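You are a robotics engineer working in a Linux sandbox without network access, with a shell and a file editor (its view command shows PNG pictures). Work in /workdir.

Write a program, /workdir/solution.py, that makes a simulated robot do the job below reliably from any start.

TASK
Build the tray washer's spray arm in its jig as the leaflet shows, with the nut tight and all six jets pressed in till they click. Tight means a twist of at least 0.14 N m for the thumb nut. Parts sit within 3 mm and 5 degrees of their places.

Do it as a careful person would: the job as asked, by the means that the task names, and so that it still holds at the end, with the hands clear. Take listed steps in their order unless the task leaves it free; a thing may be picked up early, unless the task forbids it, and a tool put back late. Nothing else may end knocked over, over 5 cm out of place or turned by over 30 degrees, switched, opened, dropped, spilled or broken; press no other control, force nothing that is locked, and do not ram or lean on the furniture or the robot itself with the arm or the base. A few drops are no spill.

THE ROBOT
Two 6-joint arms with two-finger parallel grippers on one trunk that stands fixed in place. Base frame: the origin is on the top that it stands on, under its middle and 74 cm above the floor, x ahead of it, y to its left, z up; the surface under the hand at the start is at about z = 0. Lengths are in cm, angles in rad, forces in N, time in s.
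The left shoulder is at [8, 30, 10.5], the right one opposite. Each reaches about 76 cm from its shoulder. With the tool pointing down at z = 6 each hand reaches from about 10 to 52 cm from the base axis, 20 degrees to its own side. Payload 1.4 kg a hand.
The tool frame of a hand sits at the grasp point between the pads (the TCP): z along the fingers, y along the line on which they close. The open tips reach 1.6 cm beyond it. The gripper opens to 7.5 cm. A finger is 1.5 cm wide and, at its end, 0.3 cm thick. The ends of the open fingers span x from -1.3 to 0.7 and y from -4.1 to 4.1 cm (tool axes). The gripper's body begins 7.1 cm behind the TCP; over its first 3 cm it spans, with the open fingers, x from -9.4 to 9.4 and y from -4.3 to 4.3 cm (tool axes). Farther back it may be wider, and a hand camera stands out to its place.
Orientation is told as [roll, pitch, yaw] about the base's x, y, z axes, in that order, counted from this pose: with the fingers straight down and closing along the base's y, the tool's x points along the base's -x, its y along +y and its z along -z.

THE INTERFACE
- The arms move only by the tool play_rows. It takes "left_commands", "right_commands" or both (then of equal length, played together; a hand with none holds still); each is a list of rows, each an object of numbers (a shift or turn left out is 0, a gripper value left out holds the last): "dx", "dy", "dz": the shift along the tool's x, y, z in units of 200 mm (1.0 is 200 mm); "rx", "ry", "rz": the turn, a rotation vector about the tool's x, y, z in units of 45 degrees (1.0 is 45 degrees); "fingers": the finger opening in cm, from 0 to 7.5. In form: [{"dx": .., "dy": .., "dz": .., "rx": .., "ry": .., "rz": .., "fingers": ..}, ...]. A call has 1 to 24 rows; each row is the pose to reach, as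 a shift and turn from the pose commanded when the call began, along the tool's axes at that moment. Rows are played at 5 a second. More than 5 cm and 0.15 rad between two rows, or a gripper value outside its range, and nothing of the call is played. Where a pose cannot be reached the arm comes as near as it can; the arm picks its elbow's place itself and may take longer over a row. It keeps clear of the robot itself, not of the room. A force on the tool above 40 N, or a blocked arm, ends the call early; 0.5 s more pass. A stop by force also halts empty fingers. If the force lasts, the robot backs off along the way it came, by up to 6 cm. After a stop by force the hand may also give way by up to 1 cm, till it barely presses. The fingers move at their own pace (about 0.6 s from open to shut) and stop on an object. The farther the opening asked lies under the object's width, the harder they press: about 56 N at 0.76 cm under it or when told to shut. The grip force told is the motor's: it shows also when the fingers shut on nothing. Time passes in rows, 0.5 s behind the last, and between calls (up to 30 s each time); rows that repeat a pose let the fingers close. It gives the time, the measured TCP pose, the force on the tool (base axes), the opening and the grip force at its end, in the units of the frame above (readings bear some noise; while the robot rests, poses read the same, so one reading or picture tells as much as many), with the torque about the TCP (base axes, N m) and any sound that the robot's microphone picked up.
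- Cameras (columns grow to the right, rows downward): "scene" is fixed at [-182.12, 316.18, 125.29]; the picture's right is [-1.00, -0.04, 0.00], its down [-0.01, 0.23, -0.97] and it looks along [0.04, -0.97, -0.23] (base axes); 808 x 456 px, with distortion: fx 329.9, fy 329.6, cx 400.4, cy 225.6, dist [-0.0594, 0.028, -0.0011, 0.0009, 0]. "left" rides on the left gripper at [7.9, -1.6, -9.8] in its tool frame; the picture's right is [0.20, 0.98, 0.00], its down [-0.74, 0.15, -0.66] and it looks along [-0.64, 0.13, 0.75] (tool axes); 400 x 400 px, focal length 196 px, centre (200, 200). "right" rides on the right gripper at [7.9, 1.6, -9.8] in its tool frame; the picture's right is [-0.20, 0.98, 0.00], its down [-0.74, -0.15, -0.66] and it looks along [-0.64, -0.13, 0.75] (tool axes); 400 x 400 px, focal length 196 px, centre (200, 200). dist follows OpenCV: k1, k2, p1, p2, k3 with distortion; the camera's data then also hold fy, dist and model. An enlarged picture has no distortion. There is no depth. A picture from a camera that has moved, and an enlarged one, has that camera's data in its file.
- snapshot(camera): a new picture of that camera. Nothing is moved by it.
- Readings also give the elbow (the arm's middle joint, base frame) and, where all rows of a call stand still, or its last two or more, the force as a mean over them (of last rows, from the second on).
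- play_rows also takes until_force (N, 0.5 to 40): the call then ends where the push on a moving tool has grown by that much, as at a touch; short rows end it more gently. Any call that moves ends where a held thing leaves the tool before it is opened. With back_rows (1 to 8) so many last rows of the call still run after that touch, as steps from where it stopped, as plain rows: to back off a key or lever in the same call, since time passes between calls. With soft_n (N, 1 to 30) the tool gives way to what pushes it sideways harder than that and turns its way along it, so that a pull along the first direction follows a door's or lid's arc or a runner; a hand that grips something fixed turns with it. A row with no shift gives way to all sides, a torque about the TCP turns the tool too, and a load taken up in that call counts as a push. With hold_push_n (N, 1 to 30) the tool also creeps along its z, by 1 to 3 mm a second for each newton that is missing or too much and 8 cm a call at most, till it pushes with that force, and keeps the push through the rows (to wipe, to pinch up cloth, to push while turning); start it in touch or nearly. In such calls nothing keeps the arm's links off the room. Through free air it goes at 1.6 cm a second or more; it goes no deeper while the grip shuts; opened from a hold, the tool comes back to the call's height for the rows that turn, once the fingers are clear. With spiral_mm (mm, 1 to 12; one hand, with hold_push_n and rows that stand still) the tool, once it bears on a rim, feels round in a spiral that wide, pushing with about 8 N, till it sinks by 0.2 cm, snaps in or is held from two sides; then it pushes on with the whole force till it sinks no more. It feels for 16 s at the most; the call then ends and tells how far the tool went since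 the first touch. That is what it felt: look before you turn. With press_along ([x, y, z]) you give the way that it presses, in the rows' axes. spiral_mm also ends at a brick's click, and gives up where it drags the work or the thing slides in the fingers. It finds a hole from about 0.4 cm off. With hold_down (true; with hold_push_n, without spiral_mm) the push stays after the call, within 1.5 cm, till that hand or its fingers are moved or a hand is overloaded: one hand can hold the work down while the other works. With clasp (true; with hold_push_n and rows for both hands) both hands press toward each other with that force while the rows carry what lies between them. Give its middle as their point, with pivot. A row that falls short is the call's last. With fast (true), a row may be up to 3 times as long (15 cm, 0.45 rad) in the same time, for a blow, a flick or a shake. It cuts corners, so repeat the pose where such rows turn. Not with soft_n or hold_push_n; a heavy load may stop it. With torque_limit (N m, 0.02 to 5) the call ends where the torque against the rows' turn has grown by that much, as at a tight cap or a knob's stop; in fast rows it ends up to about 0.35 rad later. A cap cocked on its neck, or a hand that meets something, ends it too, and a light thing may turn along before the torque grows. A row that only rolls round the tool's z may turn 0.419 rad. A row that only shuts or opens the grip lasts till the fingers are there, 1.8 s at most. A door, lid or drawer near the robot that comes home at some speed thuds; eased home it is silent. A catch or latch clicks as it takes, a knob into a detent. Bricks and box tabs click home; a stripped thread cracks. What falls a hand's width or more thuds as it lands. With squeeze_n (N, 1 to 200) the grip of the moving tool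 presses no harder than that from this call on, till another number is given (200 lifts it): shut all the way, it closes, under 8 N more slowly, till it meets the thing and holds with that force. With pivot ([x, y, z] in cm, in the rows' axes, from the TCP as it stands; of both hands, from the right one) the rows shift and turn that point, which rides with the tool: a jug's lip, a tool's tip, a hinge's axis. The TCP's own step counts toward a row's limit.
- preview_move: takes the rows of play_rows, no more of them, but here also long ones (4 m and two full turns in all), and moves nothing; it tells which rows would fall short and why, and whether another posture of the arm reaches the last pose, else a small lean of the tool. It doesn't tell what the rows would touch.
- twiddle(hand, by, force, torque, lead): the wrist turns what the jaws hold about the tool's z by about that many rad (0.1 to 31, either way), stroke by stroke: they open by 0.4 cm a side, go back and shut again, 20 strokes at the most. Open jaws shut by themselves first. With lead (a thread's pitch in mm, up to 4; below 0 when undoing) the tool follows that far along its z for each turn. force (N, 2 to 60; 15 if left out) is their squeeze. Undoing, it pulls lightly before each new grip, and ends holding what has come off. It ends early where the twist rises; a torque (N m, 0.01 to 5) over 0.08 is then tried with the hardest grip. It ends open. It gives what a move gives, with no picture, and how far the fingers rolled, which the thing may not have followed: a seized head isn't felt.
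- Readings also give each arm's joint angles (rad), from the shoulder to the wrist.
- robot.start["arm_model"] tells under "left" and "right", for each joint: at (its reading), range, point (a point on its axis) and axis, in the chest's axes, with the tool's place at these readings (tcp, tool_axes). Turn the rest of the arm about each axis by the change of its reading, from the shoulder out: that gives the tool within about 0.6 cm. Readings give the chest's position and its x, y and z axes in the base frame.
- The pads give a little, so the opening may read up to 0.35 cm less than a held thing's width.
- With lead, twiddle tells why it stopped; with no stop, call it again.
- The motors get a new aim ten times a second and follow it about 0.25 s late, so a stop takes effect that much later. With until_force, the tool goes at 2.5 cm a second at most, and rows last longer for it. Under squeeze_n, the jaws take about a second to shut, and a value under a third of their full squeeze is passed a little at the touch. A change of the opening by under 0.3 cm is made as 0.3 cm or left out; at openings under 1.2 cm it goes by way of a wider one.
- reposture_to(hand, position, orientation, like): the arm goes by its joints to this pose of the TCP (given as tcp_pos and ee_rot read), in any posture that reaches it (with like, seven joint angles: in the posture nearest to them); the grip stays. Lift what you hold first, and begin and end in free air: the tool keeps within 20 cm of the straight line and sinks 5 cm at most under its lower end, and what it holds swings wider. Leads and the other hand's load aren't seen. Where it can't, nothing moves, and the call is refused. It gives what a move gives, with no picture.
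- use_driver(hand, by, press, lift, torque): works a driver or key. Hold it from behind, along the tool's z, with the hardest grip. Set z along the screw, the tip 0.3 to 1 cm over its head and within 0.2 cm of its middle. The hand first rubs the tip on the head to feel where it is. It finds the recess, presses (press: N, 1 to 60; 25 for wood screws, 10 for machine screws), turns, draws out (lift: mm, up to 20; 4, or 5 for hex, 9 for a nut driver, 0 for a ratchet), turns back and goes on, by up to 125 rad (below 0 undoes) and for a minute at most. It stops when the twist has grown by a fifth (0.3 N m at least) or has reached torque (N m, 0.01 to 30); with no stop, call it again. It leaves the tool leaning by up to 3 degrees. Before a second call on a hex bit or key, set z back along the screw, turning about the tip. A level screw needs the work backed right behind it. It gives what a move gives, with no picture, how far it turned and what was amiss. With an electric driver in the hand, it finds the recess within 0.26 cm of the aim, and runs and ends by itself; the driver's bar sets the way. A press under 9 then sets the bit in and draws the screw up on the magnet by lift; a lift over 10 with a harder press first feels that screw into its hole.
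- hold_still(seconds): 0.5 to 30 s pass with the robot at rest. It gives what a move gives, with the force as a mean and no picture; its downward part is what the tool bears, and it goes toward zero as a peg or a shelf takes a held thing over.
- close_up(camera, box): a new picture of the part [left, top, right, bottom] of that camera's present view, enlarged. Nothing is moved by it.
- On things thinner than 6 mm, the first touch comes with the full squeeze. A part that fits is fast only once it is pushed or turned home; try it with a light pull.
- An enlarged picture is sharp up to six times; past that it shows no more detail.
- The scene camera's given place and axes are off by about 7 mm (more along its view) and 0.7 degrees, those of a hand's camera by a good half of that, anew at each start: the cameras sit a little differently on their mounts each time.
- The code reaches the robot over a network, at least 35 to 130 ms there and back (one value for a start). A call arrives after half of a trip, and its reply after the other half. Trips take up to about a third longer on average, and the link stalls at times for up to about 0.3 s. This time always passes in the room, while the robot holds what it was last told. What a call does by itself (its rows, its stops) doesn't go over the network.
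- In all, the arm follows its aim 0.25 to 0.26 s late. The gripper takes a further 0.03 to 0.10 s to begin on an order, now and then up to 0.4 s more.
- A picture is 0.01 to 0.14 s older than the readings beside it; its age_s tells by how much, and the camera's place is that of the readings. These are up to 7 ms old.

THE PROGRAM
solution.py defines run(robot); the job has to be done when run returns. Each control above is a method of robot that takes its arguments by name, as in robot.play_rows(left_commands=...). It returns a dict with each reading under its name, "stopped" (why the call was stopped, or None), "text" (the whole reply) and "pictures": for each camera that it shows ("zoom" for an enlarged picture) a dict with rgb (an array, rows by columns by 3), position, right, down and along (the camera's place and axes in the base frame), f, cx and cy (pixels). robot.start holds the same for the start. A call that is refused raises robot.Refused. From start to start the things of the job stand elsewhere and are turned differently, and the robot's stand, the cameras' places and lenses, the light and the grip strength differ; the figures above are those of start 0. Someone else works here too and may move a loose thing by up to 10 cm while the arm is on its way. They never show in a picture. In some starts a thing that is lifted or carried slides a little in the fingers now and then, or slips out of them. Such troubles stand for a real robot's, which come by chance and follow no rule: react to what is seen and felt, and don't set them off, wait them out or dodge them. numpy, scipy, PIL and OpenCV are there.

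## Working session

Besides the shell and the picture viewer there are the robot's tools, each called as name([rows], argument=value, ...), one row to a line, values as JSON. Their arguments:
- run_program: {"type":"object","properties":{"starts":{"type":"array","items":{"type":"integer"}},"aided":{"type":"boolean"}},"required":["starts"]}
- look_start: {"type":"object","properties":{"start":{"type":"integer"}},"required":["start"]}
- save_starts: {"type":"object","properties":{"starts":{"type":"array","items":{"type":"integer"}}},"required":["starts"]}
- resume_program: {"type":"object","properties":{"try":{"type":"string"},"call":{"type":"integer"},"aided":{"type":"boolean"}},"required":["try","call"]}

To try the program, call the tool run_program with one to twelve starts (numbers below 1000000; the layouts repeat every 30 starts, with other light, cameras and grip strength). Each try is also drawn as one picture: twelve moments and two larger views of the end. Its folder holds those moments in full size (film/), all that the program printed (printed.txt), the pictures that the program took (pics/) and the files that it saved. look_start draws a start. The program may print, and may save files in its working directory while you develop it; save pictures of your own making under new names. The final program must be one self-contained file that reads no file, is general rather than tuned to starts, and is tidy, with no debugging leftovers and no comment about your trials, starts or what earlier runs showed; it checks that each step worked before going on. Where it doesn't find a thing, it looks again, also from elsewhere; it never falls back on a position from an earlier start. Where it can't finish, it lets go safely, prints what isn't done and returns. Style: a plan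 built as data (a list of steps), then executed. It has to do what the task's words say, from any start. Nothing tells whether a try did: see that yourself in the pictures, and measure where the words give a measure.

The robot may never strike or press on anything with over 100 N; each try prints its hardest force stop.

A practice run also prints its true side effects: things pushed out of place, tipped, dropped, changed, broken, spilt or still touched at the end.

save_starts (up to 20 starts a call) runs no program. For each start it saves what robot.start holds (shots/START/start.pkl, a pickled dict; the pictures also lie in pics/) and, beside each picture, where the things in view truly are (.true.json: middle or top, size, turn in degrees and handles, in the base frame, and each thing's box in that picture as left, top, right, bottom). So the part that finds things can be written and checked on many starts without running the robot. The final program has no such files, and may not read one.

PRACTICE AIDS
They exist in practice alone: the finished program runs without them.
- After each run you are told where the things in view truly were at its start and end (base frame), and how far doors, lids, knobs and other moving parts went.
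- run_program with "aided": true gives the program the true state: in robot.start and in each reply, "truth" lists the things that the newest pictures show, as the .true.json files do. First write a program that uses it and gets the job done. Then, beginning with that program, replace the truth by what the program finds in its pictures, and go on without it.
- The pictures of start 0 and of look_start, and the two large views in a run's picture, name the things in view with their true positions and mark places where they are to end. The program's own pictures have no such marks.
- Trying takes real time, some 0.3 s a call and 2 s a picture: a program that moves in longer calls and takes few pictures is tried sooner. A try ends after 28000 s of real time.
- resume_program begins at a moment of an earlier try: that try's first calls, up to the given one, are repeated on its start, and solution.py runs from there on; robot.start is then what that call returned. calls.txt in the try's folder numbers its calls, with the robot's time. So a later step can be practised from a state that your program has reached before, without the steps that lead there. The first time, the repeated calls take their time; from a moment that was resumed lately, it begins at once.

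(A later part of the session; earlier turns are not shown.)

```bash
cd /workdir && cat src/f_planning.py
```

```text
# ------------------------------------------------------------------------------------------------
# Grasps, seats, and the choice among them
# ------------------------------------------------------------------------------------------------

DOWN = turn(Y * PI)
LIFT = 3.5                                      # the straight way down to a grasp and up from it

LEANS = (0, -0.2, 0.2, -0.4, 0.4, -0.6, 0.6, -0.75)     # above 0 the camera is lifted

# tool is the tool's pose in the thing's frame, laid its pose in the frame of a spot on the table
# when it lays the thing down there.  A square grasp turns the thing into line with the pads.
Grasp = collections.namedtuple("Grasp", "tool laid width cost square")


def tool_at(x, y, z, yaw, lean):
    """The pose of a tool with its pads at a point, or as low as its fingers' ends may go."""
    hand = DOWN @ turn(Y * lean) @ pose(-PAD)
    ends = carry(hand, [(FINGER[0, 1], 0, TIP), (FINGER[0, 2], 0, TIP)])
    return spot_at(x, y, yaw, max(z, 0.25 - ends[:, 2].min())) @ hand


def span(points, margin=0.0):
    """Of points in the tool's frame, those that the fingers meet on either side as they shut."""
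    back = TIP + margin - points[:, 2]
    points = points[(back > 0) & (points[:, 0] < FINGER[0, 1] + margin) & (
        points[:, 0] > np.interp(back, FINGER[:, 0], FINGER[:, 2]) - margin)]
    y = points[:, 1] if len(points) else np.zeros(0)
    return points[y < y.min(initial=9) + 0.06], points[y > y.max(initial=-9) - 0.06]


@functools.lru_cache(maxsize=None)
def grasps(kind):
    """The grasps with which a part that lies in its usual way can be fitted."""
    yaws, both, rest = np.arange(24) * PI / 12, (0, PI), RESTS[kind][0]
    if kind in ("axle", "ring", "nut"):
        z, width = {"axle": (3.4, 1.6), "ring": (0.6, 3.4), "nut": (1.1, 3.04)}[kind]
        ways = [(0, yaw, lean, 0) for yaw in yaws for lean in LEANS[:1 if kind == "nut" else 5]]
    elif kind == "tube":
        z, width = TUBE_SIDE / 2, TUBE_SIDE
        ways = [(x, yaw, lean, abs(x) / 3) for x in (0, -2.5, 2.5, -5, 5) for yaw in both
                for lean in LEANS[:5]]
    elif kind == "stopper":
        z, width = 0.94, 2.56
        ways = [(x, PI, lean, 0) for x, lean in ((-1.12, 0.4), (-1.06, 0.2), (-0.97, 0), (-1.25, -0.2))]
        ways += [(-1.5, PI, -0.38, 0.4), (-1.36, 0, -0.4, 0.2), (-1.19, 0, -0.5, 0), (-1.05, 0, -0.6, 0.2)]
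    else:
        z, width = JETS[kind]["radius"], 2 * JETS[kind]["radius"]
        ways = [(0.3, PI, lean, 2.2 + 4 * lean) for lean in (-0.55, -0.65, -0.73)]
    found = [(tool_at(x, 0, z, yaw, lean), cost + 1.5 * lean ** 2) for x, yaw, lean, cost in ways]
    return [Grasp(inv(rest) @ tool, tool, width, cost, True) for tool, cost in found]


def righted(kind, rest, tool, yaw, lean):
    """The pose of a tool that sets a toppled thing down so that it falls toward its usual rest; None
    if there is none.  The tube is rolled over an edge, the others are tipped between the pads."""
    shape, spot = SHAPES[kind], turn(Z * yaw)
    turns = ([turn(X * roll) for roll in (-1, 1)] if kind == "tube"
             else [turn(spot[:3, 1] * (end - lean)) for end in LEANS])
    tip = min(turns, key=lambda rotation: off_rest(kind, rotation @ rest))
    gain = {"tube": 0.95, "ring": 0.7, "nut": 1.3 if rest[2, 2] < -0.5 else 0.95}.get(kind, 1.15)
    if off_rest(kind, tip @ rest) > max(off_rest(kind, rest) - gain, 0.12):
        return None
    x, y, _ = carry(tip @ rest, shape.middle)
    return shift(-x, -y, -carry(tip @ rest, shape.corners)[:, 2].min()) @ tip @ tool


@functools.lru_cache(maxsize=None)
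def pinches(kind, number):
    """Grasps from all sides of a thing in one of its rests: those that serve to lay it somewhere
    else as it is, and those that tip it over toward its usual rest."""
    shape, rest, plain, tipping = SHAPES[kind], RESTS[kind][number], [], []
    points, middle = carry(rest, shape.points), carry(rest, shape.middle)
    offsets = np.linspace(-0.66, 0.66, 7) * min(shape.half.max(), 12)
    rises = (0.6,) if kind == "tube" and number else (0, 0.35)
    for yaw, offset, rise, lean in itertools.product(np.arange(24) * PI / 12, offsets, rises, LEANS):
        x, y, _ = middle + offset * turn(Z * yaw)[:3, 0]
        tool = tool_at(x, y, middle[2] + rise, yaw, lean)
        local = carry(inv(tool), points)
        (near, far), wider = span(local, -0.1), span(local, 0.2)
        if min(len(near), len(far)) == 0:
            continue
        low, high = wider[0][:, 1].min(), wider[1][:, 1].max()
        width, along = far[:, 1].max() - near[:, 1].min(), tool[:3, :3].T @ turn(Z * yaw)[:3, 0]
        apart = max((near @ along).min() - (far @ along).max(),
                    (far @ along).min() - (near @ along).max(), 0)
        slant = max(apart / max(width, 0.1), (high - low - width) / 0.6)
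        if not 1.2 < width < 6 or slant > 0.55:
            continue
        tool = tool @ shift(y=(low + high) / 2)
        cost = 0.2 + 1.5 * lean ** 2 + 2 * rise + 4 * slant + 0.3 * abs(offset) + 0.1 * width
        plain.append(Grasp(inv(rest) @ tool, tool, high - low, cost, False))
        laid = righted(kind, rest, tool, yaw, lean) if number else None
        if laid is not None:
            tipping.append(plain[-1]._replace(laid=laid))
    return plain, tipping


class Seat:
    """Where a part ends: its pose on a base, about the axis of a pivot, and how it gets there.

    The part may be turned about its z by any of the turns, and goes in along way, a direction in
    its frame.  clear, mouth and stop are lengths before the end: there it is free of everything,
    there it has to be in line, and there a light push ends.  A firm fit goes on under a hard push."""

    def __init__(self, base, place, turns, way, clear, mouth=None, stop=0.0, pivot=None, firm=False):
        self.base, self.pivot, self.place, self.turns = base, pivot or base, place, turns
        self.way, self.clear, self.mouth, self.stop = way, clear, mouth or clear, stop
        self.firm, self.limit = firm, 0.12 if firm else stop + min((self.mouth - stop) / 2, 0.7)

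    def pose(self, angle, before=0.0):
        frame = pose(self.pivot.pose[:3, 3], self.base.pose[:3, :3])
        return frame @ self.place @ turn(Z * angle) @ pose(-before * self.way)

    @property
    def direction(self):
        return self.pose(0)[:3, :3] @ self.way

    def way_left(self, thing):
        return (self.pose(0) - thing.pose)[:3, 3] @ self.direction

    @property
    def things(self):
        return list(dict.fromkeys([self.base, self.pivot]))


def seats_for(scene, kind):
    """The seats of a kind of part that are still free."""
    jig, axle, tube = (scene.one(name) for name in ("jig", "axle", "tube"))
    any_turn = np.arange(48 if kind in JETS else 24) * PI / (24 if kind in JETS else 12)
    if kind == "axle":
        seats = [Seat(jig, shift(z=PLATE), np.arange(4) * PI / 2, -Z, 1.0)]
    elif kind == "ring":
        seats = [Seat(jig, shift(z=1.4), any_turn, -Z, 5.4, 3.9, pivot=axle)]
    elif kind == "tube":
        seats = [Seat(jig, shift(z=SEAT - PLATE), (0, PI), -Z, 4.2, 2.7, pivot=axle)]
    elif kind == "nut":
        seats = [Seat(jig, shift(z=5.3), any_turn, -Z, 1.5, stop=0.75, pivot=axle)]
    elif kind == "stopper":
        seats = [Seat(tube, turn(Z * end) @ shift(-TUBE_END, 0, TUBE_SIDE / 2), (0,), X, PLUG,
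                      stop=PLUG - 0.5, firm=True) for end in (0, PI)]
    else:
        length = JETS[kind]["length"]
        seats = [Seat(tube, shift(x, 0, TUBE_SIDE), any_turn, -Z, length, stop=length - 0.7, firm=True)
                 for x in HOLES[kind]]
    taken = [thing.pose[:3, 3] for thing in scene.fitted(kind)]
    return [seat for seat in seats if all(norm(seat.pose(0)[:3, 3] - spot) > 2.5 for spot in taken)]


Move = collections.namedtuple("Move", "cost arm grasp spot")
NO_MOVE = Move(np.inf, None, None, None)


def cheapest(entries):
    return min(entries, key=lambda entry: entry[0])


class Planner:
    """Chooses the hand and the grasp for a part, and where to lay it down if none leads home."""

    def __init__(self, scene):
        self.scene = scene

    def rate(self, arm, tools, gaps, retreat, but, quick=False, push=None, leeway=0.0, margin=0.7):
        """The cost of bringing the tool to each pose from that pose plus a retreat; inf if it fails.
        Less room than a margin costs; with leeway the fingers may even seem to graze things."""
        away = tools.copy()
        away[:, :3, 3] += retreat
        joints, joints_away = arm.joints_for(tools), arm.joints_for(away)
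        room = np.minimum(arm.chain.room(joints), arm.chain.room(joints_away))
        if push is not None:
            room = np.minimum(room, arm.chain.room(joints + arm.chain.lead(joints, push)) + 0.1)
        costs = np.where(room > 0.04 - 0.2 * leeway, 3.5 * ramp(room, 0.3, 0) ** 2, np.inf)
        if quick:
            return costs
        gaps, least = np.broadcast_to(gaps, len(tools)), np.full(len(tools), np.inf)
        for postures, wider in ((joints, 0.7), (joints, 0), ((joints + joints_away) / 2, 0.7),
                                (joints_away, 0.7)):
            chosen = np.flatnonzero(np.isfinite(costs))
            for some in np.split(chosen, range(200, len(chosen), 200)) if len(chosen) else ():
                table, things = self.scene.clearance(arm, postures[some], gaps[some] + wider, but=but)
                least[some] = np.minimum(least[some], things)
                costs[some[(table < -0.05) | (things < 0.03 - leeway)]] = np.inf
        chosen = np.isfinite(costs)
        sight = carry((tools + away)[chosen] / 2, np.linspace(arm.mount.value[:3, 3], PAD, 12)[:-2])
        costs[chosen] += 4 * ramp(self.scene.room(sight, np.zeros(10), but), 0.6, 0)
        return costs + 3 * ramp(least, margin, 0) ** 2 + 10 * ramp(least, 0, -1)

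    @staticmethod
    def leeway(thing):
        return min(0.12 * thing.setbacks, 0.5)

    def at_spots(self, arm, thing, spots, chosen, quick):
        """The costs of taking or laying down a thing, for each of the spots and grasps."""
        tools = spots[:, None] @ np.array([grasp.laid for grasp in chosen])
        gaps = np.tile([grasp.width for grasp in chosen], len(spots))
        costs = self.rate(arm, tools.reshape(-1, 4, 4), gaps, LIFT * Z, [thing], quick)
        return costs.reshape(len(spots), -1)

    def at_seat(self, arm, thing, seat, holds, width, leeway=0.0):
        """The costs of fitting a thing, for each of the seat's turns and each hold."""
        tools = np.array([seat.pose(angle) for angle in seat.turns])[:, None] @ holds
        costs = self.rate(arm, tools.reshape(-1, 4, 4), width, -seat.direction * (seat.clear + 1.2),
                          [thing], push=28 * seat.direction if seat.firm else None,
                          leeway=leeway + self.leeway(thing), margin=0.35)
        return costs.reshape(len(tools), -1)

    def free_spots(self, thing):
        """Spots on the table to lay a thing down, and a cost for how crowded each is."""
        points = GRID[::7, ::7][cv2.erode(self.scene.table.astype(np.uint8),
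                                          np.ones((31, 31)))[::7, ::7] > 0].astype(float)
        points = points[(points[:, 0] > 12) & (points[:, 0] < 52)]
        spots = np.array([spot_at(x, y, k * PI / 6) for x, y, _ in points for k in range(12)])
        outline = carry(spots @ RESTS[thing.kind][0],
                        thing.shape.points[::1 + len(thing.shape.points) // 25])
        site = SITE.distance(carry(inv(self.scene.one("jig").pose), outline.reshape(-1, 3)))
        room = np.minimum(self.scene.room(outline, np.full(outline.shape[1], 2.0), [thing]) + 2,
                          site.reshape(len(spots), -1).min(1))
        return spots[room > 2], 1.5 * ramp(room[room > 2], 5, 2)

    def homeward(self, thing, seats):
        """The (cost, arm, grasp) of each way to fit a thing; without seats, a guess."""
        table, found = grasps(thing.kind), []
        holds = np.array([grasp.tool for grasp in table])
        for arm in self.scene.arms:
            costs = [self.at_seat(arm, thing, seat, holds, table[0].width).min(0) for seat in seats]
            costs = np.min(costs, axis=0) if seats else np.zeros(len(table))
            found += [(cost + grasp.cost, arm, grasp) for cost, grasp in zip(costs, table)]
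        return found

    def first_seats(self, thing, seats):
        """Those of some seats whose filling bars the way to the others least."""
        def cost(seat):
            return min(cheapest(self.homeward(thing, [seat]))[0], 9)

        costs, tolls = {seat: cost(seat) for seat in seats}, {}
        for seat in seats:
            self.scene.things.append(Thing(Belief(), thing.kind, seat.pose(0), 0.0))
            tolls[seat] = sum(cost(other) - costs[other] for other in seats if other is not seat)
            self.scene.things.pop()
        say("# seats", np.array(list(costs.values())), np.array(list(tolls.values())))
        return [seat for seat in seats if tolls[seat] < min(tolls.values()) + 0.7]

    def takes(self, thing, ways):
        """Adds to the (cost, arm, grasp) of some ways the cost of taking a thing where it lies."""
        found = []
        for arm in self.scene.arms:
            own = [way for way in ways if way[1] is arm and np.isfinite(way[0])]
            if own:
                holds = np.array([way[2].tool for way in own])
                costs = self.rate(arm, thing.pose @ holds, [way[2].width for way in own], LIFT * Z,
                                  [thing], leeway=self.leeway(thing))
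                for hold in (hold for other, hold in thing.tried if other is arm):
                    costs += 2 * np.exp(-norm((holds - hold)[:, :3, :3], axis=(1, 2)) ** 2 / 0.3)
                found += [(way[0] + cost, *way[1:]) for way, cost in zip(own, costs)]
        return found

    def plan(self, thing, seats=()):
        """The best Move toward one of the seats; without seats, toward a free spot."""
        onward, direct = self.homeward(thing, seats), NO_MOVE
        if seats and thing.rest == 0:
            direct = cheapest([NO_MOVE] + [Move(*way, None) for way in self.takes(thing, onward)])
        say("# plan", thing.kind, thing.rest, thing.middle, "home", cheapest(onward)[0], "direct",
            direct.cost)
        if direct.cost < 3 or np.isinf(cheapest(onward)[0]):
            return direct
        plain, tipping = ([(grasp.cost, arm, grasp) for arm in self.scene.arms for grasp in some]
                          for some in pinches(thing.kind, thing.rest))
        move = self.detour(thing, self.takes(thing, tipping if thing.rest else plain), onward)
        if thing.rest and move.arm is None:
            onward = [(cost, arm, grasp._replace(laid=RESTS[thing.kind][thing.rest] @ grasp.tool))
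                      for cost, arm, grasp in tipping]
            move = self.detour(thing, self.takes(thing, plain), onward)
        return cheapest([move, direct])

    def detour(self, thing, ways, onward):
        """The best Move to a spot on the table, given the (cost, arm, grasp) of each way to hold a
        thing now, and of each way to fit it."""
        spots, crowding = self.free_spots(thing)

        def legs(options, some, quick):
            rows = [(np.full(len(some), np.inf), None, None)]
            for arm in self.scene.arms:
                chosen = sorted((way for way in options if way[1] is arm and np.isfinite(way[0])),
                                key=lambda way: way[0])[:16]
                if chosen:
                    there = self.at_spots(arm, thing, spots[some], [way[2] for way in chosen], quick)
                    rows += [(way[0] + there[:, k], *way[1:]) for k, way in enumerate(chosen)]
            costs = np.array([row[0] for row in rows])
            return costs.min(0), [rows[k][1:] for k in costs.argmin(0)]

        def totals(some, quick):
            (first, how), (second, _) = legs(ways, some, quick), legs(onward, some, quick)
            nearer = 20 + 0.2 * norm(spots[some, :2, 3] - (25, 0), axis=1)
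            way = 0.01 * norm(spots[some, :3, 3] - thing.middle, axis=1)
            return first + np.minimum(second, nearer) + crowding[some] + way + 2, how

        rough, best = totals(np.arange(len(spots)), True)[0], NO_MOVE
        order = np.argsort(rough)[:min(240, np.isfinite(rough).sum())]
        for some in np.split(order, range(24, len(order), 24)) if len(order) else ():
            if rough[some[0]] > best.cost - 0.5:
                break
            costs, how = totals(some, False)
            k = costs.argmin()
            best = cheapest([best, Move(costs[k], *how[k], spots[some[k]])])
        say("# detour", best.cost, best.arm and (best.arm.name, best.spot[:2, 3], best.grasp.cost,
                                                 best.grasp.width))
        return best

    def stroke(self, nut, hold):
        """The arm that turns the nut best, and the turns of its stroke."""
        turns, found = -0.11 * np.arange(115), []
        tools = np.array([nut.seat.pose(angle) for angle in turns]) @ hold
        for arm in self.scene.arms:
            costs = self.rate(arm, tools, 4.0, Z, [nut, *self.scene.every("tube")],
                              leeway=0.25 + self.leeway(nut))
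            free = np.isfinite(costs)
            for run in np.split(np.arange(len(turns)), np.flatnonzero(np.diff(free)) + 1):
                found.append((np.sum(costs[run] / 5 - 1), arm, turns[run[1:-2]]))
        return cheapest(found)[1:]

    def opening(self, arm, thing, grasp):
        """The opening of the fingers that leaves the most room to a thing and its neighbours."""
        spare = np.arange(0.4, 2.1, 0.2)
        joints = np.tile(arm.joints_for(thing.pose @ grasp.tool), (len(spare), 1))
        room = self.scene.clearance(arm, joints, grasp.width + spare, but=[thing])[1]
        return min(grasp.width + spare[np.minimum(room + 0.1, spare / 2).argmax()], 7.5)

    def best_seat(self, arm, thing, seats):
        """The (cost, seat, turn) at which a held thing is fitted best."""
        found = []
        for seat in seats:
            costs = self.at_seat(arm, thing, seat, inv(thing.value)[None], arm.gap, 0.2)[:, 0]
            found.append((costs.min(), seat, seat.turns[costs.argmin()]))
        return cheapest(found)

    def viewpoint(self, thing, earlier=(), distances=(7, 10, 15, 20)):
        """The arm, and the pose of its tool, that give a good look at a thing, and another than
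        from some earlier places."""
        leans = (0, 0.3, -0.3, 0.6, -0.6, 0.9, -0.9)
        options = list(itertools.product(np.arange(16) * PI / 8, leans, distances))
        tools = np.array([pose(thing.middle) @ turn(Z * yaw) @ DOWN @ turn(Y * lean)
                          @ shift(-1.5, 0, -distance) for yaw, lean, distance in options])
        found, outline = [], carry(thing.pose, thing.shape.points[::1 + len(thing.shape.points) // 40])
        for arm in self.scene.arms:
            joints = arm.joints_for(tools)
            usable = np.flatnonzero(arm.chain.room(joints) > 0.05)
            if not len(usable):
                continue
            room = np.min(self.scene.clearance(arm, joints[usable], 6.0), axis=0)
            for k in usable[room > 1.5]:
                eye = (tools[k] @ arm.mount.value)[:3, 3]
                hidden = sum(other.shape.hides(carry(inv(other.pose), outline),
                                               carry(inv(other.pose), eye), -0.05).mean()
                             for other in self.scene.things if other is not thing
                             and norm(other.middle - thing.middle) < other.shape.radius + 8)
                ray = unit(eye - thing.middle)
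                alike = sum(ramp(ray @ unit(place - thing.middle), 0.7, 1) for place in earlier)
                if thing.kind == "tube" and "tube" in self.scene.fallen:
                    hidden += ramp(abs(np.cross(thing.pose[:3, 0], ray)[2]), 0.55, 0.2)
                found.append((0.15 * options[k][2] + 4 * abs(ray[2] - 0.9) + 6 * hidden + 5 * alike
                              + 0.2 * abs(joints[k] - arm.joints).max(), arm, tools[k]))
        return min(found, key=lambda entry: entry[0], default=(0, None, None))[1:]

    def route(self, arm, goal, gap, load):
        """Postures that lead from the present one to a goal with room all round; None if none do."""
        start, rng = arm.joints, np.random.default_rng(0)
        ends = np.min(self.scene.clearance(arm, np.array([start, goal]), gap, load), axis=0)

        def judge(vias):
            path = rows_along(arm.chain, [start, *vias, goal], 2.5)
            if arm.chain.room(np.array(vias)).min() < min(0.0, arm.chain.room(start)):
                return np.inf, vias
            room = np.min(self.scene.clearance(arm, path, gap, load), axis=0)
            steps = np.arange(len(path))
            wanted = np.minimum(3, np.minimum(ends[0] + 0.8 * (steps + 1), ends[1] + 0.8 * steps[::-1]))
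            barred = room < np.minimum(0.4 * wanted, wanted - 0.5) - 0.1
            return 0.1 * len(path) + np.sum(np.maximum(wanted - room, 0) ** 2) + 100 * barred.any(), vias

        raised = np.eye(6)[1]
        options = [[start - a * raised, goal - b * raised]
                   for a, b in ((0, 0), (0.2, 0), (0, 0.2), (0.2, 0.2), (0.45, 0.45), (0.1, 0.1), (0.1, 0))]
        best = judge(options[0])
        if best[0] > 0.1 * len(rows_along(arm.chain, [start, goal], 2.5)) + 0.2:
            tucked = [np.r_[q[0], -0.2, 1.8, 1.2, PI / 2, q[5]] for q in (start, goal)]
            options.append([options[3][0], *tucked, options[3][1]])
            best = cheapest(map(judge, options))
        for attempt in range(150):
            if best[0] < (8 if attempt < 30 else 100):
                break
            vias = best[1] if len(best[1]) > 2 else [best[1][0], sum(best[1]) / 2, best[1][1]]
            shaken = [q + rng.normal(0, 0.25, 6) * (rng.random() < 0.5) for q in vias]
            best = cheapest([best, judge(shaken)])
        say("# route", round(best[0], 1), attempt, len(best[1]), ends)
        return rows_along(arm.chain, [start, *best[1], goal], 3.5) if best[0] < 100 else None


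def rows_along(chain, postures, step):
    """Postures along a polygon, no more than a step and 0.13 rad of the tool apart."""
    rows = []
    for a, b in zip(postures, postures[1:]):
        tools = chain.forward(np.linspace(a, b, 9))
        shifts = norm(np.diff(tools[:, :3, 3], axis=0), axis=1)
        turns = norm(np.diff(tools[:, :3, :3], axis=0), axis=(1, 2)) / np.sqrt(2)
        count = int(np.ceil(8 * max(shifts.max() / step, turns.max() / 0.125) - 1e-6))
        rows += list(np.linspace(a, b, count + 1)[1:])
    return np.array(rows or [postures[-1]])
```

```bash
cd /workdir && cat dev/ed.py dev/build.py dev/hooks.py dev/inject.py; grep -h "out of reach" runs/*/replies.txt | sed -E 's/[0-9]+(\.[0-9]+)?/N/g' | sort | uniq -c | sort -rn | head -20
```

```text
def sub(f,a,b):
    s=open('/workdir/src/'+f).read(); assert s.count(a)==1,(f,s.count(a),a); open('/workdir/src/'+f,'w').write(s.replace(a,b))
def cut(f,a,z,b):
    """replace from marker a up to (not including) marker z"""
    s=open('/workdir/src/'+f).read(); assert s.count(a)==1,(f,s.count(a),a); i=s.index(a); j=s.index(z,i+1) if z else len(s)
    open('/workdir/src/'+f,'w').write(s[:i]+b+s[j:])
"""build.py [extra.py]: concatenates src into solution.py with dev hooks; build.py final: the tidy file."""
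import glob,sys,re
src=''.join(open(f).read() for f in sorted(glob.glob('/workdir/src/[a-y]_*.py')))
if sys.argv[1:]==['final']:
    import ast
    lines=src.split('\n'); drop=set()
    for n in ast.walk(ast.parse(src)):
        if isinstance(n,ast.Expr) and isinstance(n.value,ast.Call) and getattr(n.value.func,'id','')in('say','mark'):
            drop|=set(range(n.lineno-1,n.end_lineno))
    src='\n'.join(l for i,l in enumerate(lines) if i not in drop)
else:
    src+='\n\n'+open('/workdir/dev/hooks.py').read()
    for f in sys.argv[1:]: src+='\n\n'+open(f).read()
compile(src,'solution.py','exec')
open('/workdir/solution.py','w').write(src); print(len(src.split('\n')),'lines')
import os,pickle,time,sys,traceback
np.set_printoptions(precision=2,suppress=True,linewidth=220)
_D=dict(calls=0,clock=0.0,fits=0,t0=time.time())
def say(*a):
    with open('log.txt','a') as f: print('%d'%_D['calls'],*[('%.2f'%x if isinstance(x,float) else x) for x in a],file=f)
_call=Body.call
def _logged(self,control,**kw):
    _D['calls']+=1
    r=_call(self,control,**kw); _D['clock']=r.get('clock',_D['clock'])
    if r.get('stopped') or 'heard' in r['text']: say('REPLY',r.get('stopped'),[l for l in r['text'].split('\n') if l.startswith('heard')])
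    if r.get('truth'):
        _D['truth']=r['truth']
        with open('truth.txt','a') as f: print(_D['calls'],[[v for k,v in t.items() if k!='size'] for t in r['truth']],file=f)
    for h in ('left','right'):
        if h+'_commands' in kw:
            with open('moves.pkl','ab') as f: pickle.dump((_D['calls'],h,kw[h+'_commands'][-1],{k:r.get(k) for k in [h+'_'+x for x in ('tcp_pos','ee_rot','force','ft_torque','joint angles')]+['stopped']},len(kw)),f)
    with open('replies.txt','a') as f: print(_D['calls'],control,{k:(len(v) if 'commands' in k else v) for k,v in kw.items()},r['text'].replace('\n',' | '),file=f)
    return r
Body.call=_logged
def _draw(p,items):
    im=(255*(p.rgb/255.)**.75).astype(np.uint8)
    for S,T,bl,col in items:
        for u in Edges(p,S,None,T,bl).pixels: cv2.circle(im,tuple(np.round(u).astype(int)),1 if p.f>300 else 0,col,-1)
    return im
_fit=Scene.fit
def _shown(self,picture,thing):
    f=_fit(self,picture,thing)
    if _D.get('live') and f.expected>=30:
        T=self.relation(picture,thing)[0](); d=six(inv(T)@f.pose)
        say('   fit',thing.kind,'q %.2f ev %.0f/%.0f strain %.1f'%(f.quality,f.evidence,f.expected,getattr(f,'strain',-1)),np.r_[thing.pose[:3,:3]@d[:3],np.degrees(thing.pose[:3,:3]@d[3:])])
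        os.makedirs('fits',exist_ok=True)
        if not hasattr(picture,'items'): picture.items=[]; picture.no=_D['calls']
        picture.items.append((thing.shape,f.pose,self.blockers(picture,thing.shape,T,[thing]),(0,255,0) if f.quality>.5 else (255,0,255)))
        cv2.imwrite('fits/%04d.jpg'%picture.no,_draw(picture,picture.items)[:,:,::-1])
    return f
Scene.fit=_shown
class _P(pickle.Pickler):
    def persistent_id(s,o):
        if isinstance(o,Shape): return next((k for k in SHAPES if SHAPES[k] is o),None)
        if o is _D['robot']: return 'robot'
        if isinstance(o,type) and o.__name__ in globals() and globals()[o.__name__] is o and o.__module__.startswith('<'): return 'class:'+o.__name__
class _U(pickle.Unpickler):
    def persistent_load(s,k): return _D.get('robot') if k=='robot' else globals()[k[6:]] if k.startswith('class:') else SHAPES[k]
def mark(name,step=None):
    if step: name='STEP %d %s'%(len(PLAN)-_D.get('plan',len(PLAN))+name,step.words)
    say('MARK',name,'clock %.0f real %.0f'%(_D['clock'],time.time()-_D['t0']),'cpu %.0f'%time.process_time())
    os.makedirs('state',exist_ok=True); B=_D['body']
    for a in B.arms: a.view.levels={}; a.view.__dict__.pop('items',None)
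    with open('state/%d.pkl'%_D['calls'],'wb') as f: _P(f).dump(B)
def restore(robot,run,call):
    _D.update(robot=robot,calls=call,live=True)
    B=_D['body']=_U(open('/workdir/runs/%s/state/%d.pkl'%(run,call),'rb')).load(); return B
_init=Body.__init__
def _keep(self,robot):
    _D.update(robot=robot,body=self); _init(self,robot)
Body.__init__=_keep
_survey=Body.first_survey
def _survey2(self):
    _D['live']=False; _survey(self); _D['live']=True
Body.first_survey=_survey2
def resume(robot,run,call,step):
    B=restore(robot,run,call); _D['plan']=len(PLAN)-step; execute(B,PLAN[step:])
# practice only: lets each part go once on its way to the seat, to exercise the recovery
_approach=Hands.approach
_DROPS=dict(axle=1,ring=1,tube=1,nut=1,stopper=2,**{'blue jet':2,'red jet':2})
_RNG=np.random.default_rng(int(time.time()*1000)%2**31)
def _dropping(self,arm,thing,seat,tool):
    if _DROPS[thing.kind]>0 and not thing.setbacks:
        _DROPS[thing.kind]-=1
        self.park(next(o for o in self.arms if o is not arm))
        path=self.planner.route(arm,arm.joints_for(tool(seat.clear+1.3)),arm.gap,thing)
        if path is not None and len(path)>3:
            k=int(_RNG.uniform(.2,.85)*len(path)); say('# DROP',thing.kind,k,len(path))
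            if k: self.play(arm,path[:k],rest=0)
            self.play(arm,path[k:k+2],arm.gap+1.2,rest=2); self.set_fingers(arm,arm.gap+1); self.set_fingers(arm,0)
            raise Trouble('let go for practice')
    return _approach(self,arm,thing,seat,tool)
Hands.approach=_dropping
      4 N play_rows {'right_commands': N} clock: N | left_tcp_pos: [N, N, N] | left_ee_rot: [N, -N, N] | left_force: [-N, -N, -N] | left_ft_torque: [N, -N, -N] | left_finger_gap: N | left_finger_force: N | left_joint angles: [-N, -N, N, N, N, N, N] | left_elbow: [N, N, N] | right_tcp_pos: [N, N, N] | right_ee_rot: [-N, N, N] | right_force: [N, -N, N] | right_ft_torque: [-N, -N, -N] | right_finger_gap: N | right_finger_force: N | right_joint angles: [N, N, N, N, N, N, -N] | right_elbow: [N, -N, N] | right hand out of reach, approached as far as the arm can: row N (row N: the arm would meet the other arm; short by N cm and N rad) | right joints allow a turn about the tool's z of: [N, -N] | chest position: [N, -N, N] | chest axes: [[N, N, N], [N, N, N], [-N, -N, N]]
      3 N play_rows {'right_commands': N} clock: N | left_tcp_pos: [N, N, N] | left_ee_rot: [N, -N, N] | left_force: [N, N, N] | left_ft_torque: [N, N, N] | left_finger_gap: N | left_finger_force: N | left_joint angles: [-N, -N, N, N, N, N, N] | left_elbow: [N, N, N] | right_tcp_pos: [N, N, N] | right_ee_rot: [-N, N, N] | right_force: [N, -N, N] | right_ft_torque: [-N, -N, -N] | right_finger_gap: N | right_finger_force: N | right_joint angles: [N, N, N, N, N, N, -N] | right_elbow: [N, -N, N] | right hand out of reach, approached as far as the arm can: row N (row N: the arm would meet the other arm; short by N cm and N rad) | right joints allow a turn about the tool's z of: [N, -N] | chest position: [N, -N, N] | chest axes: [[N, N,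 N], [N, N, N], [-N, -N, N]]
      3 N play_rows {'right_commands': N} clock: N | left_tcp_pos: [N, N, N] | left_ee_rot: [-N, N, N] | left_force: [N, N, N] | left_ft_torque: [N, N, N] | left_finger_gap: N | left_finger_force: N | left_joint angles: [-N, -N, N, N, N, N, -N] | left_elbow: [N, N, N] | right_tcp_pos: [N, N, N] | right_ee_rot: [-N, N, N] | right_force: [-N, N, N] | right_ft_torque: [-N, -N, N] | right_finger_gap: N | right_finger_force: N | right_joint angles: [N, N, N, N, N, N, -N] | right_elbow: [N, -N, N] | right hand out of reach, approached as far as the arm can: row N (row N: the arm would meet the robot's body; short by N cm and N rad) | right joints allow a turn about the tool's z of: [N, -N] | chest position: [N, -N, N] | chest axes: [[N, N, N], [N, N, N], [-N, -N, N]]
      2 N play_rows {'right_commands': N} clock: N | left_tcp_pos: [N, N, N] | left_ee_rot: [N, -N, N] | left_force: [N, N, N] | left_ft_torque: [N, N, N] | left_finger_gap: N | left_finger_force: N | left_joint angles: [-N, -N, N, N, N, N, N] | left_elbow: [N, N, N] | right_tcp_pos: [N, N, N] | right_ee_rot: [-N, N, N] | right_force: [N, -N, N] | right_ft_torque: [N, -N, -N] | right_finger_gap: N | right_finger_force: N | right_joint angles: [N, N, N, N, N, N, -N] | right_elbow: [N, -N, N] | right hand out of reach, approached as far as the arm can: row N (row N: the arm would meet the other arm; short by N cm and N rad) | right joints allow a turn about the tool's z of: [N, -N] | chest position: [N, -N, N] | chest axes: [[N, N, N], [N, N, N], [-N, -N, N]]
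      2 N play_rows {'right_commands': N} clock: N | left_tcp_pos: [N, N, N] | left_ee_rot: [N, -N, N] | left_force: [N, N, N] | left_ft_torque: [N, N, -N] | left_finger_gap: N | left_finger_force: N | left_joint angles: [-N, -N, N, N, N, N, N] | left_elbow: [N, N, N] | right_tcp_pos: [N, N, N] | right_ee_rot: [-N, N, N] | right_force: [-N, N, N] | right_ft_torque: [-N, -N, N] | right_finger_gap: N | right_finger_force: N | right_joint angles: [N, N, N, N, N, N, -N] | right_elbow: [N, -N, N] | right hand out of reach, approached as far as the arm can: row N (row N: the arm would meet the other arm; short by N cm and N rad) | right joints allow a turn about the tool's z of: [N, -N] | chest position: [N, -N, N] | chest axes: [[N, N, N], [N, N, N], [-N, -N, N]]
      2 N play_rows {'right_commands': N} clock: N | left_tcp_pos: [N, N, N] | left_ee_rot: [N, -N, N] | left_force: [N, N, N] | left_ft_torque: [-N, N, N] | left_finger_gap: N | left_finger_force: N | left_joint angles: [-N, -N, N, N, N, N, N] | left_elbow: [N, N, N] | right_tcp_pos: [N, N, N] | right_ee_rot: [-N, N, N] | right_force: [-N, -N, N] | right_ft_torque: [N, -N, -N] | right_finger_gap: N | right_finger_force: N | right_joint angles: [N, N, N, N, N, N, -N] | right_elbow: [N, -N, N] | right hand out of reach, approached as far as the arm can: row N (row N: the arm would meet the other arm; short by N cm and N rad) | right joints allow a turn about the tool's z of: [N, -N] | chest position: [N, -N, N] | chest axes: [[N, N, N], [N, N, N], [-N, -N, N]]
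      2 N play_rows {'right_commands': N} clock: N | left_tcp_pos: [N, N, N] | left_ee_rot: [N, -N, N] | left_force: [N, N, N] | left_ft_torque: [-N, -N, N] | left_finger_gap: N | left_finger_force: N | left_joint angles: [-N, -N, N, N, N, N, N] | left_elbow: [N, N, N] | right_tcp_pos: [N, N, N] | right_ee_rot: [-N, N, N] | right_force: [N, -N, N] | right_ft_torque: [-N, -N, N] | right_finger_gap: N | right_finger_force: N | right_joint angles: [N, N, N, N, N, N, -N] | right_elbow: [N, -N, N] | right hand out of reach, approached as far as the arm can: row N (row N: the arm would meet the other arm; short by N cm and N rad) | right joints allow a turn about the tool's z of: [N, -N] | chest position: [N, -N, N] | chest axes: [[N, N, N], [N, N, N], [-N, -N, N]]
      2 N play_rows {'right_commands': N} clock: N | left_tcp_pos: [N, N, N] | left_ee_rot: [N, -N, N] | left_force: [N, N, -N] | left_ft_torque: [N, N, N] | left_finger_gap: N | left_finger_force: N | left_joint angles: [-N, -N, N, N, N, N, N] | left_elbow: [N, N, N] | right_tcp_pos: [N, N, N] | right_ee_rot: [-N, N, N] | right_force: [N, -N, N] | right_ft_torque: [N, -N, N] | right_finger_gap: N | right_finger_force: N | right_joint angles: [N, N, N, N, N, N, -N] | right_elbow: [N, -N, N] | right hand out of reach, approached as far as the arm can: row N (row N: the arm would meet the other arm; short by N cm and N rad) | right joints allow a turn about the tool's z of: [N, -N] | chest position: [N, -N, N] | chest axes: [[N, N, N], [N, N, N], [-N, -N, N]]
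      2 N play_rows {'right_commands': N} clock: N | left_tcp_pos: [N, N, N] | left_ee_rot: [N, -N, N] | left_force: [N, -N, -N] | left_ft_torque: [N, N, N] | left_finger_gap: N | left_finger_force: N | left_joint angles: [-N, -N, N, N, N, N, N] | left_elbow: [N, N, N] | right_tcp_pos: [N, N, N] | right_ee_rot: [-N, N, N] | right_force: [-N, -N, N] | right_ft_torque: [-N, -N, N] | right_finger_gap: N | right_finger_force: N | right_joint angles: [N, N, N, N, N, N, -N] | right_elbow: [N, -N, N] | right hand out of reach, approached as far as the arm can: row N (row N: the arm would meet the other arm; short by N cm and N rad) | right joints allow a turn about the tool's z of: [N, -N] | chest position: [N, -N, N] | chest axes: [[N, N, N], [N, N, N], [-N, -N, N]]
      2 N play_rows {'right_commands': N} clock: N | left_tcp_pos: [N, N, N] | left_ee_rot: [N, -N, N] | left_force: [N, -N, -N] | left_ft_torque: [N, -N, N] | left_finger_gap: N | left_finger_force: N | left_joint angles: [-N, -N, N, N, N, N, N] | left_elbow: [N, N, N] | right_tcp_pos: [N, N, N] | right_ee_rot: [-N, N, N] | right_force: [N, -N, N] | right_ft_torque: [-N, -N, -N] | right_finger_gap: N | right_finger_force: N | right_joint angles: [N, N, N, N, N, N, -N] | right_elbow: [N, -N, N] | right hand out of reach, approached as far as the arm can: row N (row N: the arm would meet the other arm; short by N cm and N rad) | right joints allow a turn about the tool's z of: [N, -N] | chest position: [N, -N, N] | chest axes: [[N, N, N], [N, N, N], [-N, -N, N]]
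      2 N play_rows {'right_commands': N} clock: N | left_tcp_pos: [N, N, N] | left_ee_rot: [N, -N, N] | left_force: [-N, N, N] | left_ft_torque: [N, -N, -N] | left_finger_gap: N | left_finger_force: N | left_joint angles: [-N, -N, N, N, N, N, N] | left_elbow: [N, N, N] | right_tcp_pos: [N, N, N] | right_ee_rot: [-N, N, N] | right_force: [N, N, N] | right_ft_torque: [-N, -N, -N] | right_finger_gap: N | right_finger_force: N | right_joint angles: [N, N, N, N, N, N, -N] | right_elbow: [N, -N, N] | right hand out of reach, approached as far as the arm can: row N (row N: the arm would meet the other arm; short by N cm and N rad) | right joints allow a turn about the tool's z of: [N, -N] | chest position: [N, -N, N] | chest axes: [[N, N, N], [N, N, N], [-N, -N, N]]
      2 N play_rows {'right_commands': N} clock: N | left_tcp_pos: [N, N, N] | left_ee_rot: [N, -N, N] | left_force: [-N, N, -N] | left_ft_torque: [N, N, -N] | left_finger_gap: N | left_finger_force: N | left_joint angles: [-N, -N, N, N, N, N, N] | left_elbow: [N, N, N] | right_tcp_pos: [N, N, N] | right_ee_rot: [-N, N, N] | right_force: [-N, N, N] | right_ft_torque: [-N, N, -N] | right_finger_gap: N | right_finger_force: N | right_joint angles: [N, N, N, N, N, N, -N] | right_elbow: [N, -N, N] | right hand out of reach, approached as far as the arm can: row N (row N: the arm would meet the other arm; short by N cm and N rad) | right joints allow a turn about the tool's z of: [N, -N] | chest position: [N, -N, N] | chest axes: [[N, N, N], [N, N, N], [-N, -N, N]]
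      2 N play_rows {'right_commands': N} clock: N | left_tcp_pos: [N, N, N] | left_ee_rot: [N, -N, N] | left_force: [-N, N, -N] | left_ft_torque: [N, N, -N] | left_finger_gap: N | left_finger_force: N | left_joint angles: [-N, -N, N, N, N, N, N] | left_elbow: [N, N, N] | right_tcp_pos: [N, N, N] | right_ee_rot: [-N, N, N] | right_force: [-N, -N, N] | right_ft_torque: [-N, -N, -N] | right_finger_gap: N | right_finger_force: N | right_joint angles: [N, N, N, N, N, N, -N] | right_elbow: [N, -N, N] | right hand out of reach, approached as far as the arm can: row N (row N: the arm would meet the other arm; short by N cm and N rad) | right joints allow a turn about the tool's z of: [N, -N] | chest position: [N, -N, N] | chest axes: [[N, N, N], [N, N, N], [-N, -N, N]]
      2 N play_rows {'right_commands': N} clock: N | left_tcp_pos: [N, N, N] | left_ee_rot: [-N, N, N] | left_force: [N, N, N] | left_ft_torque: [N, N, -N] | left_finger_gap: N | left_finger_force: N | left_joint angles: [-N, -N, N, N, N, N, -N] | left_elbow: [N, N, N] | right_tcp_pos: [N, N, N] | right_ee_rot: [N, N, -N] | right_force: [-N, -N, -N] | right_ft_torque: [N, -N, -N] | right_finger_gap: N | right_finger_force: N | right_joint angles: [N, N, N, N, N, N, N] | right_elbow: [N, -N, N] | right hand out of reach, approached as far as the arm can: row N (row N: joint N at its end (N is at the shoulder); short by N cm and N rad) | right joints allow a turn about the tool's z of: [N, N] | chest position: [N, N, N] | chest axes: [[N, N, N], [N, N, N], [N, N, N]] | head pan, tilt: [N, N]
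      2 N play_rows {'right_commands': N} clock: N | left_tcp_pos: [N, N, N] | left_ee_rot: [-N, N, N] | left_force: [N, -N, N] | left_ft_torque: [N, N, N] | left_finger_gap: N | left_finger_force: N | left_joint angles: [-N, -N, N, N, N, N, -N] | left_elbow: [N, N, N] | right_tcp_pos: [N, N, N] | right_ee_rot: [-N, N, N] | right_force: [N, N, N] | right_ft_torque: [-N, -N, -N] | right_finger_gap: N | right_finger_force: N | right_joint angles: [N, N, N, N, N, N, -N] | right_elbow: [N, -N, N] | right hand out of reach, approached as far as the arm can: row N (row N: the arm would meet the robot's body; short by N cm and N rad) | right joints allow a turn about the tool's z of: [N, -N] | chest position: [N, -N, N] | chest axes: [[N, N, N], [N, N, N], [-N, -N, N]]
      2 N play_rows {'right_commands': N} clock: N | left_tcp_pos: [N, N, N] | left_ee_rot: [-N, N, N] | left_force: [-N, N, -N] | left_ft_torque: [-N, -N, N] | left_finger_gap: N | left_finger_force: N | left_joint angles: [-N, -N, N, N, N, N, -N] | left_elbow: [N, N, N] | right_tcp_pos: [N, N, N] | right_ee_rot: [-N, N, N] | right_force: [N, -N, N] | right_ft_torque: [-N, -N, -N] | right_finger_gap: N | right_finger_force: N | right_joint angles: [N, N, N, N, N, N, -N] | right_elbow: [N, -N, N] | right hand out of reach, approached as far as the arm can: row N (row N: the arm would meet the robot's body; short by N cm and N rad) | right joints allow a turn about the tool's z of: [N, -N] | chest position: [N, -N, N] | chest axes: [[N, N, N], [N, N, N], [-N, -N, N]]
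      2 N play_rows {'right_commands': N} clock: N | left_tcp_pos: [N, N, N] | left_ee_rot: [-N, N, N] | left_force: [-N, -N, N] | left_ft_torque: [N, N, N] | left_finger_gap: N | left_finger_force: N | left_joint angles: [-N, -N, N, N, N, N, -N] | left_elbow: [N, N, N] | right_tcp_pos: [N, N, N] | right_ee_rot: [-N, N, N] | right_force: [N, -N, N] | right_ft_torque: [-N, -N, -N] | right_finger_gap: N | right_finger_force: N | right_joint angles: [N, N, N, N, N, N, -N] | right_elbow: [N, -N, N] | right hand out of reach, approached as far as the arm can: row N (row N: the arm would meet the robot's body; short by N cm and N rad) | right joints allow a turn about the tool's z of: [N, -N] | chest position: [N, -N, N] | chest axes: [[N, N, N], [N, N, N], [-N, -N, N]]
      2 N play_rows {'right_commands': N} clock: N | left_tcp_pos: [N, N, N] | left_ee_rot: [-N, N, N] | left_force: [-N, -N, N] | left_ft_torque: [N, -N, -N] | left_finger_gap: N | left_finger_force: N | left_joint angles: [-N, -N, N, N, N, N, -N] | left_elbow: [N, N, N] | right_tcp_pos: [N, N, N] | right_ee_rot: [-N, N, N] | right_force: [N, -N, N] | right_ft_torque: [-N, -N, -N] | right_finger_gap: N | right_finger_force: N | right_joint angles: [N, N, N, N, N, N, -N] | right_elbow: [N, -N, N] | right hand out of reach, approached as far as the arm can: row N (row N: the arm would meet the robot's body; short by N cm and N rad) | right joints allow a turn about the tool's z of: [N, -N] | chest position: [N, -N, N] | chest axes: [[N, N, N], [N, N, N], [-N, -N, N]]
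      2 N play_rows {'right_commands': N, 'until_force': N} clock: N | left_tcp_pos: [N, N, N] | left_ee_rot: [N, N, N] | left_force: [N, N, N] | left_ft_torque: [-N, N, N] | left_finger_gap: N | left_finger_force: N | left_joint angles: [-N, -N, N, N, N, N, N] | left_elbow: [N, N, N] | right_tcp_pos: [N, -N, N] | right_ee_rot: [N, N, N] | right_force: [N, N, N] | right_ft_torque: [-N, N, N] | right_finger_gap: N | right_finger_force: N | right_joint angles: [N, -N, N, N, N, N, N] | right_elbow: [N, -N, N] | right hand out of reach, approached as far as the arm can: row N (row N: the arm would meet the robot's body; short by N cm and N rad) | right joints allow a turn about the tool's z of: [N, -N] | chest position: [-N, -N, N] | chest axes: [[N, N, N], [N, N, N], [N, N, N]]
      2 N play_rows {'right_commands': N, 'until_force': N} clock: N | left_tcp_pos: [N, N, N] | left_ee_rot: [N, N, N] | left_force: [N, N, -N] | left_ft_torque: [-N, N, N] | left_finger_gap: N | left_finger_force: N | left_joint angles: [-N, -N, N, N, N, N, N] | left_elbow: [N, N, N] | right_tcp_pos: [N, -N, N] | right_ee_rot: [N, N, N] | right_force: [N, N, N] | right_ft_torque: [-N, N, N] | right_finger_gap: N | right_finger_force: N | right_joint angles: [N, -N, N, N, N, N, N] | right_elbow: [N, -N, N] | right hand out of reach, approached as far as the arm can: row N (row N: the arm would meet the robot's body; short by N cm and N rad) | right joints allow a turn about the tool's z of: [N, -N] | chest position: [-N, -N, N] | chest axes: [[N, N, N], [N, N, N], [N, N, N]]
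```

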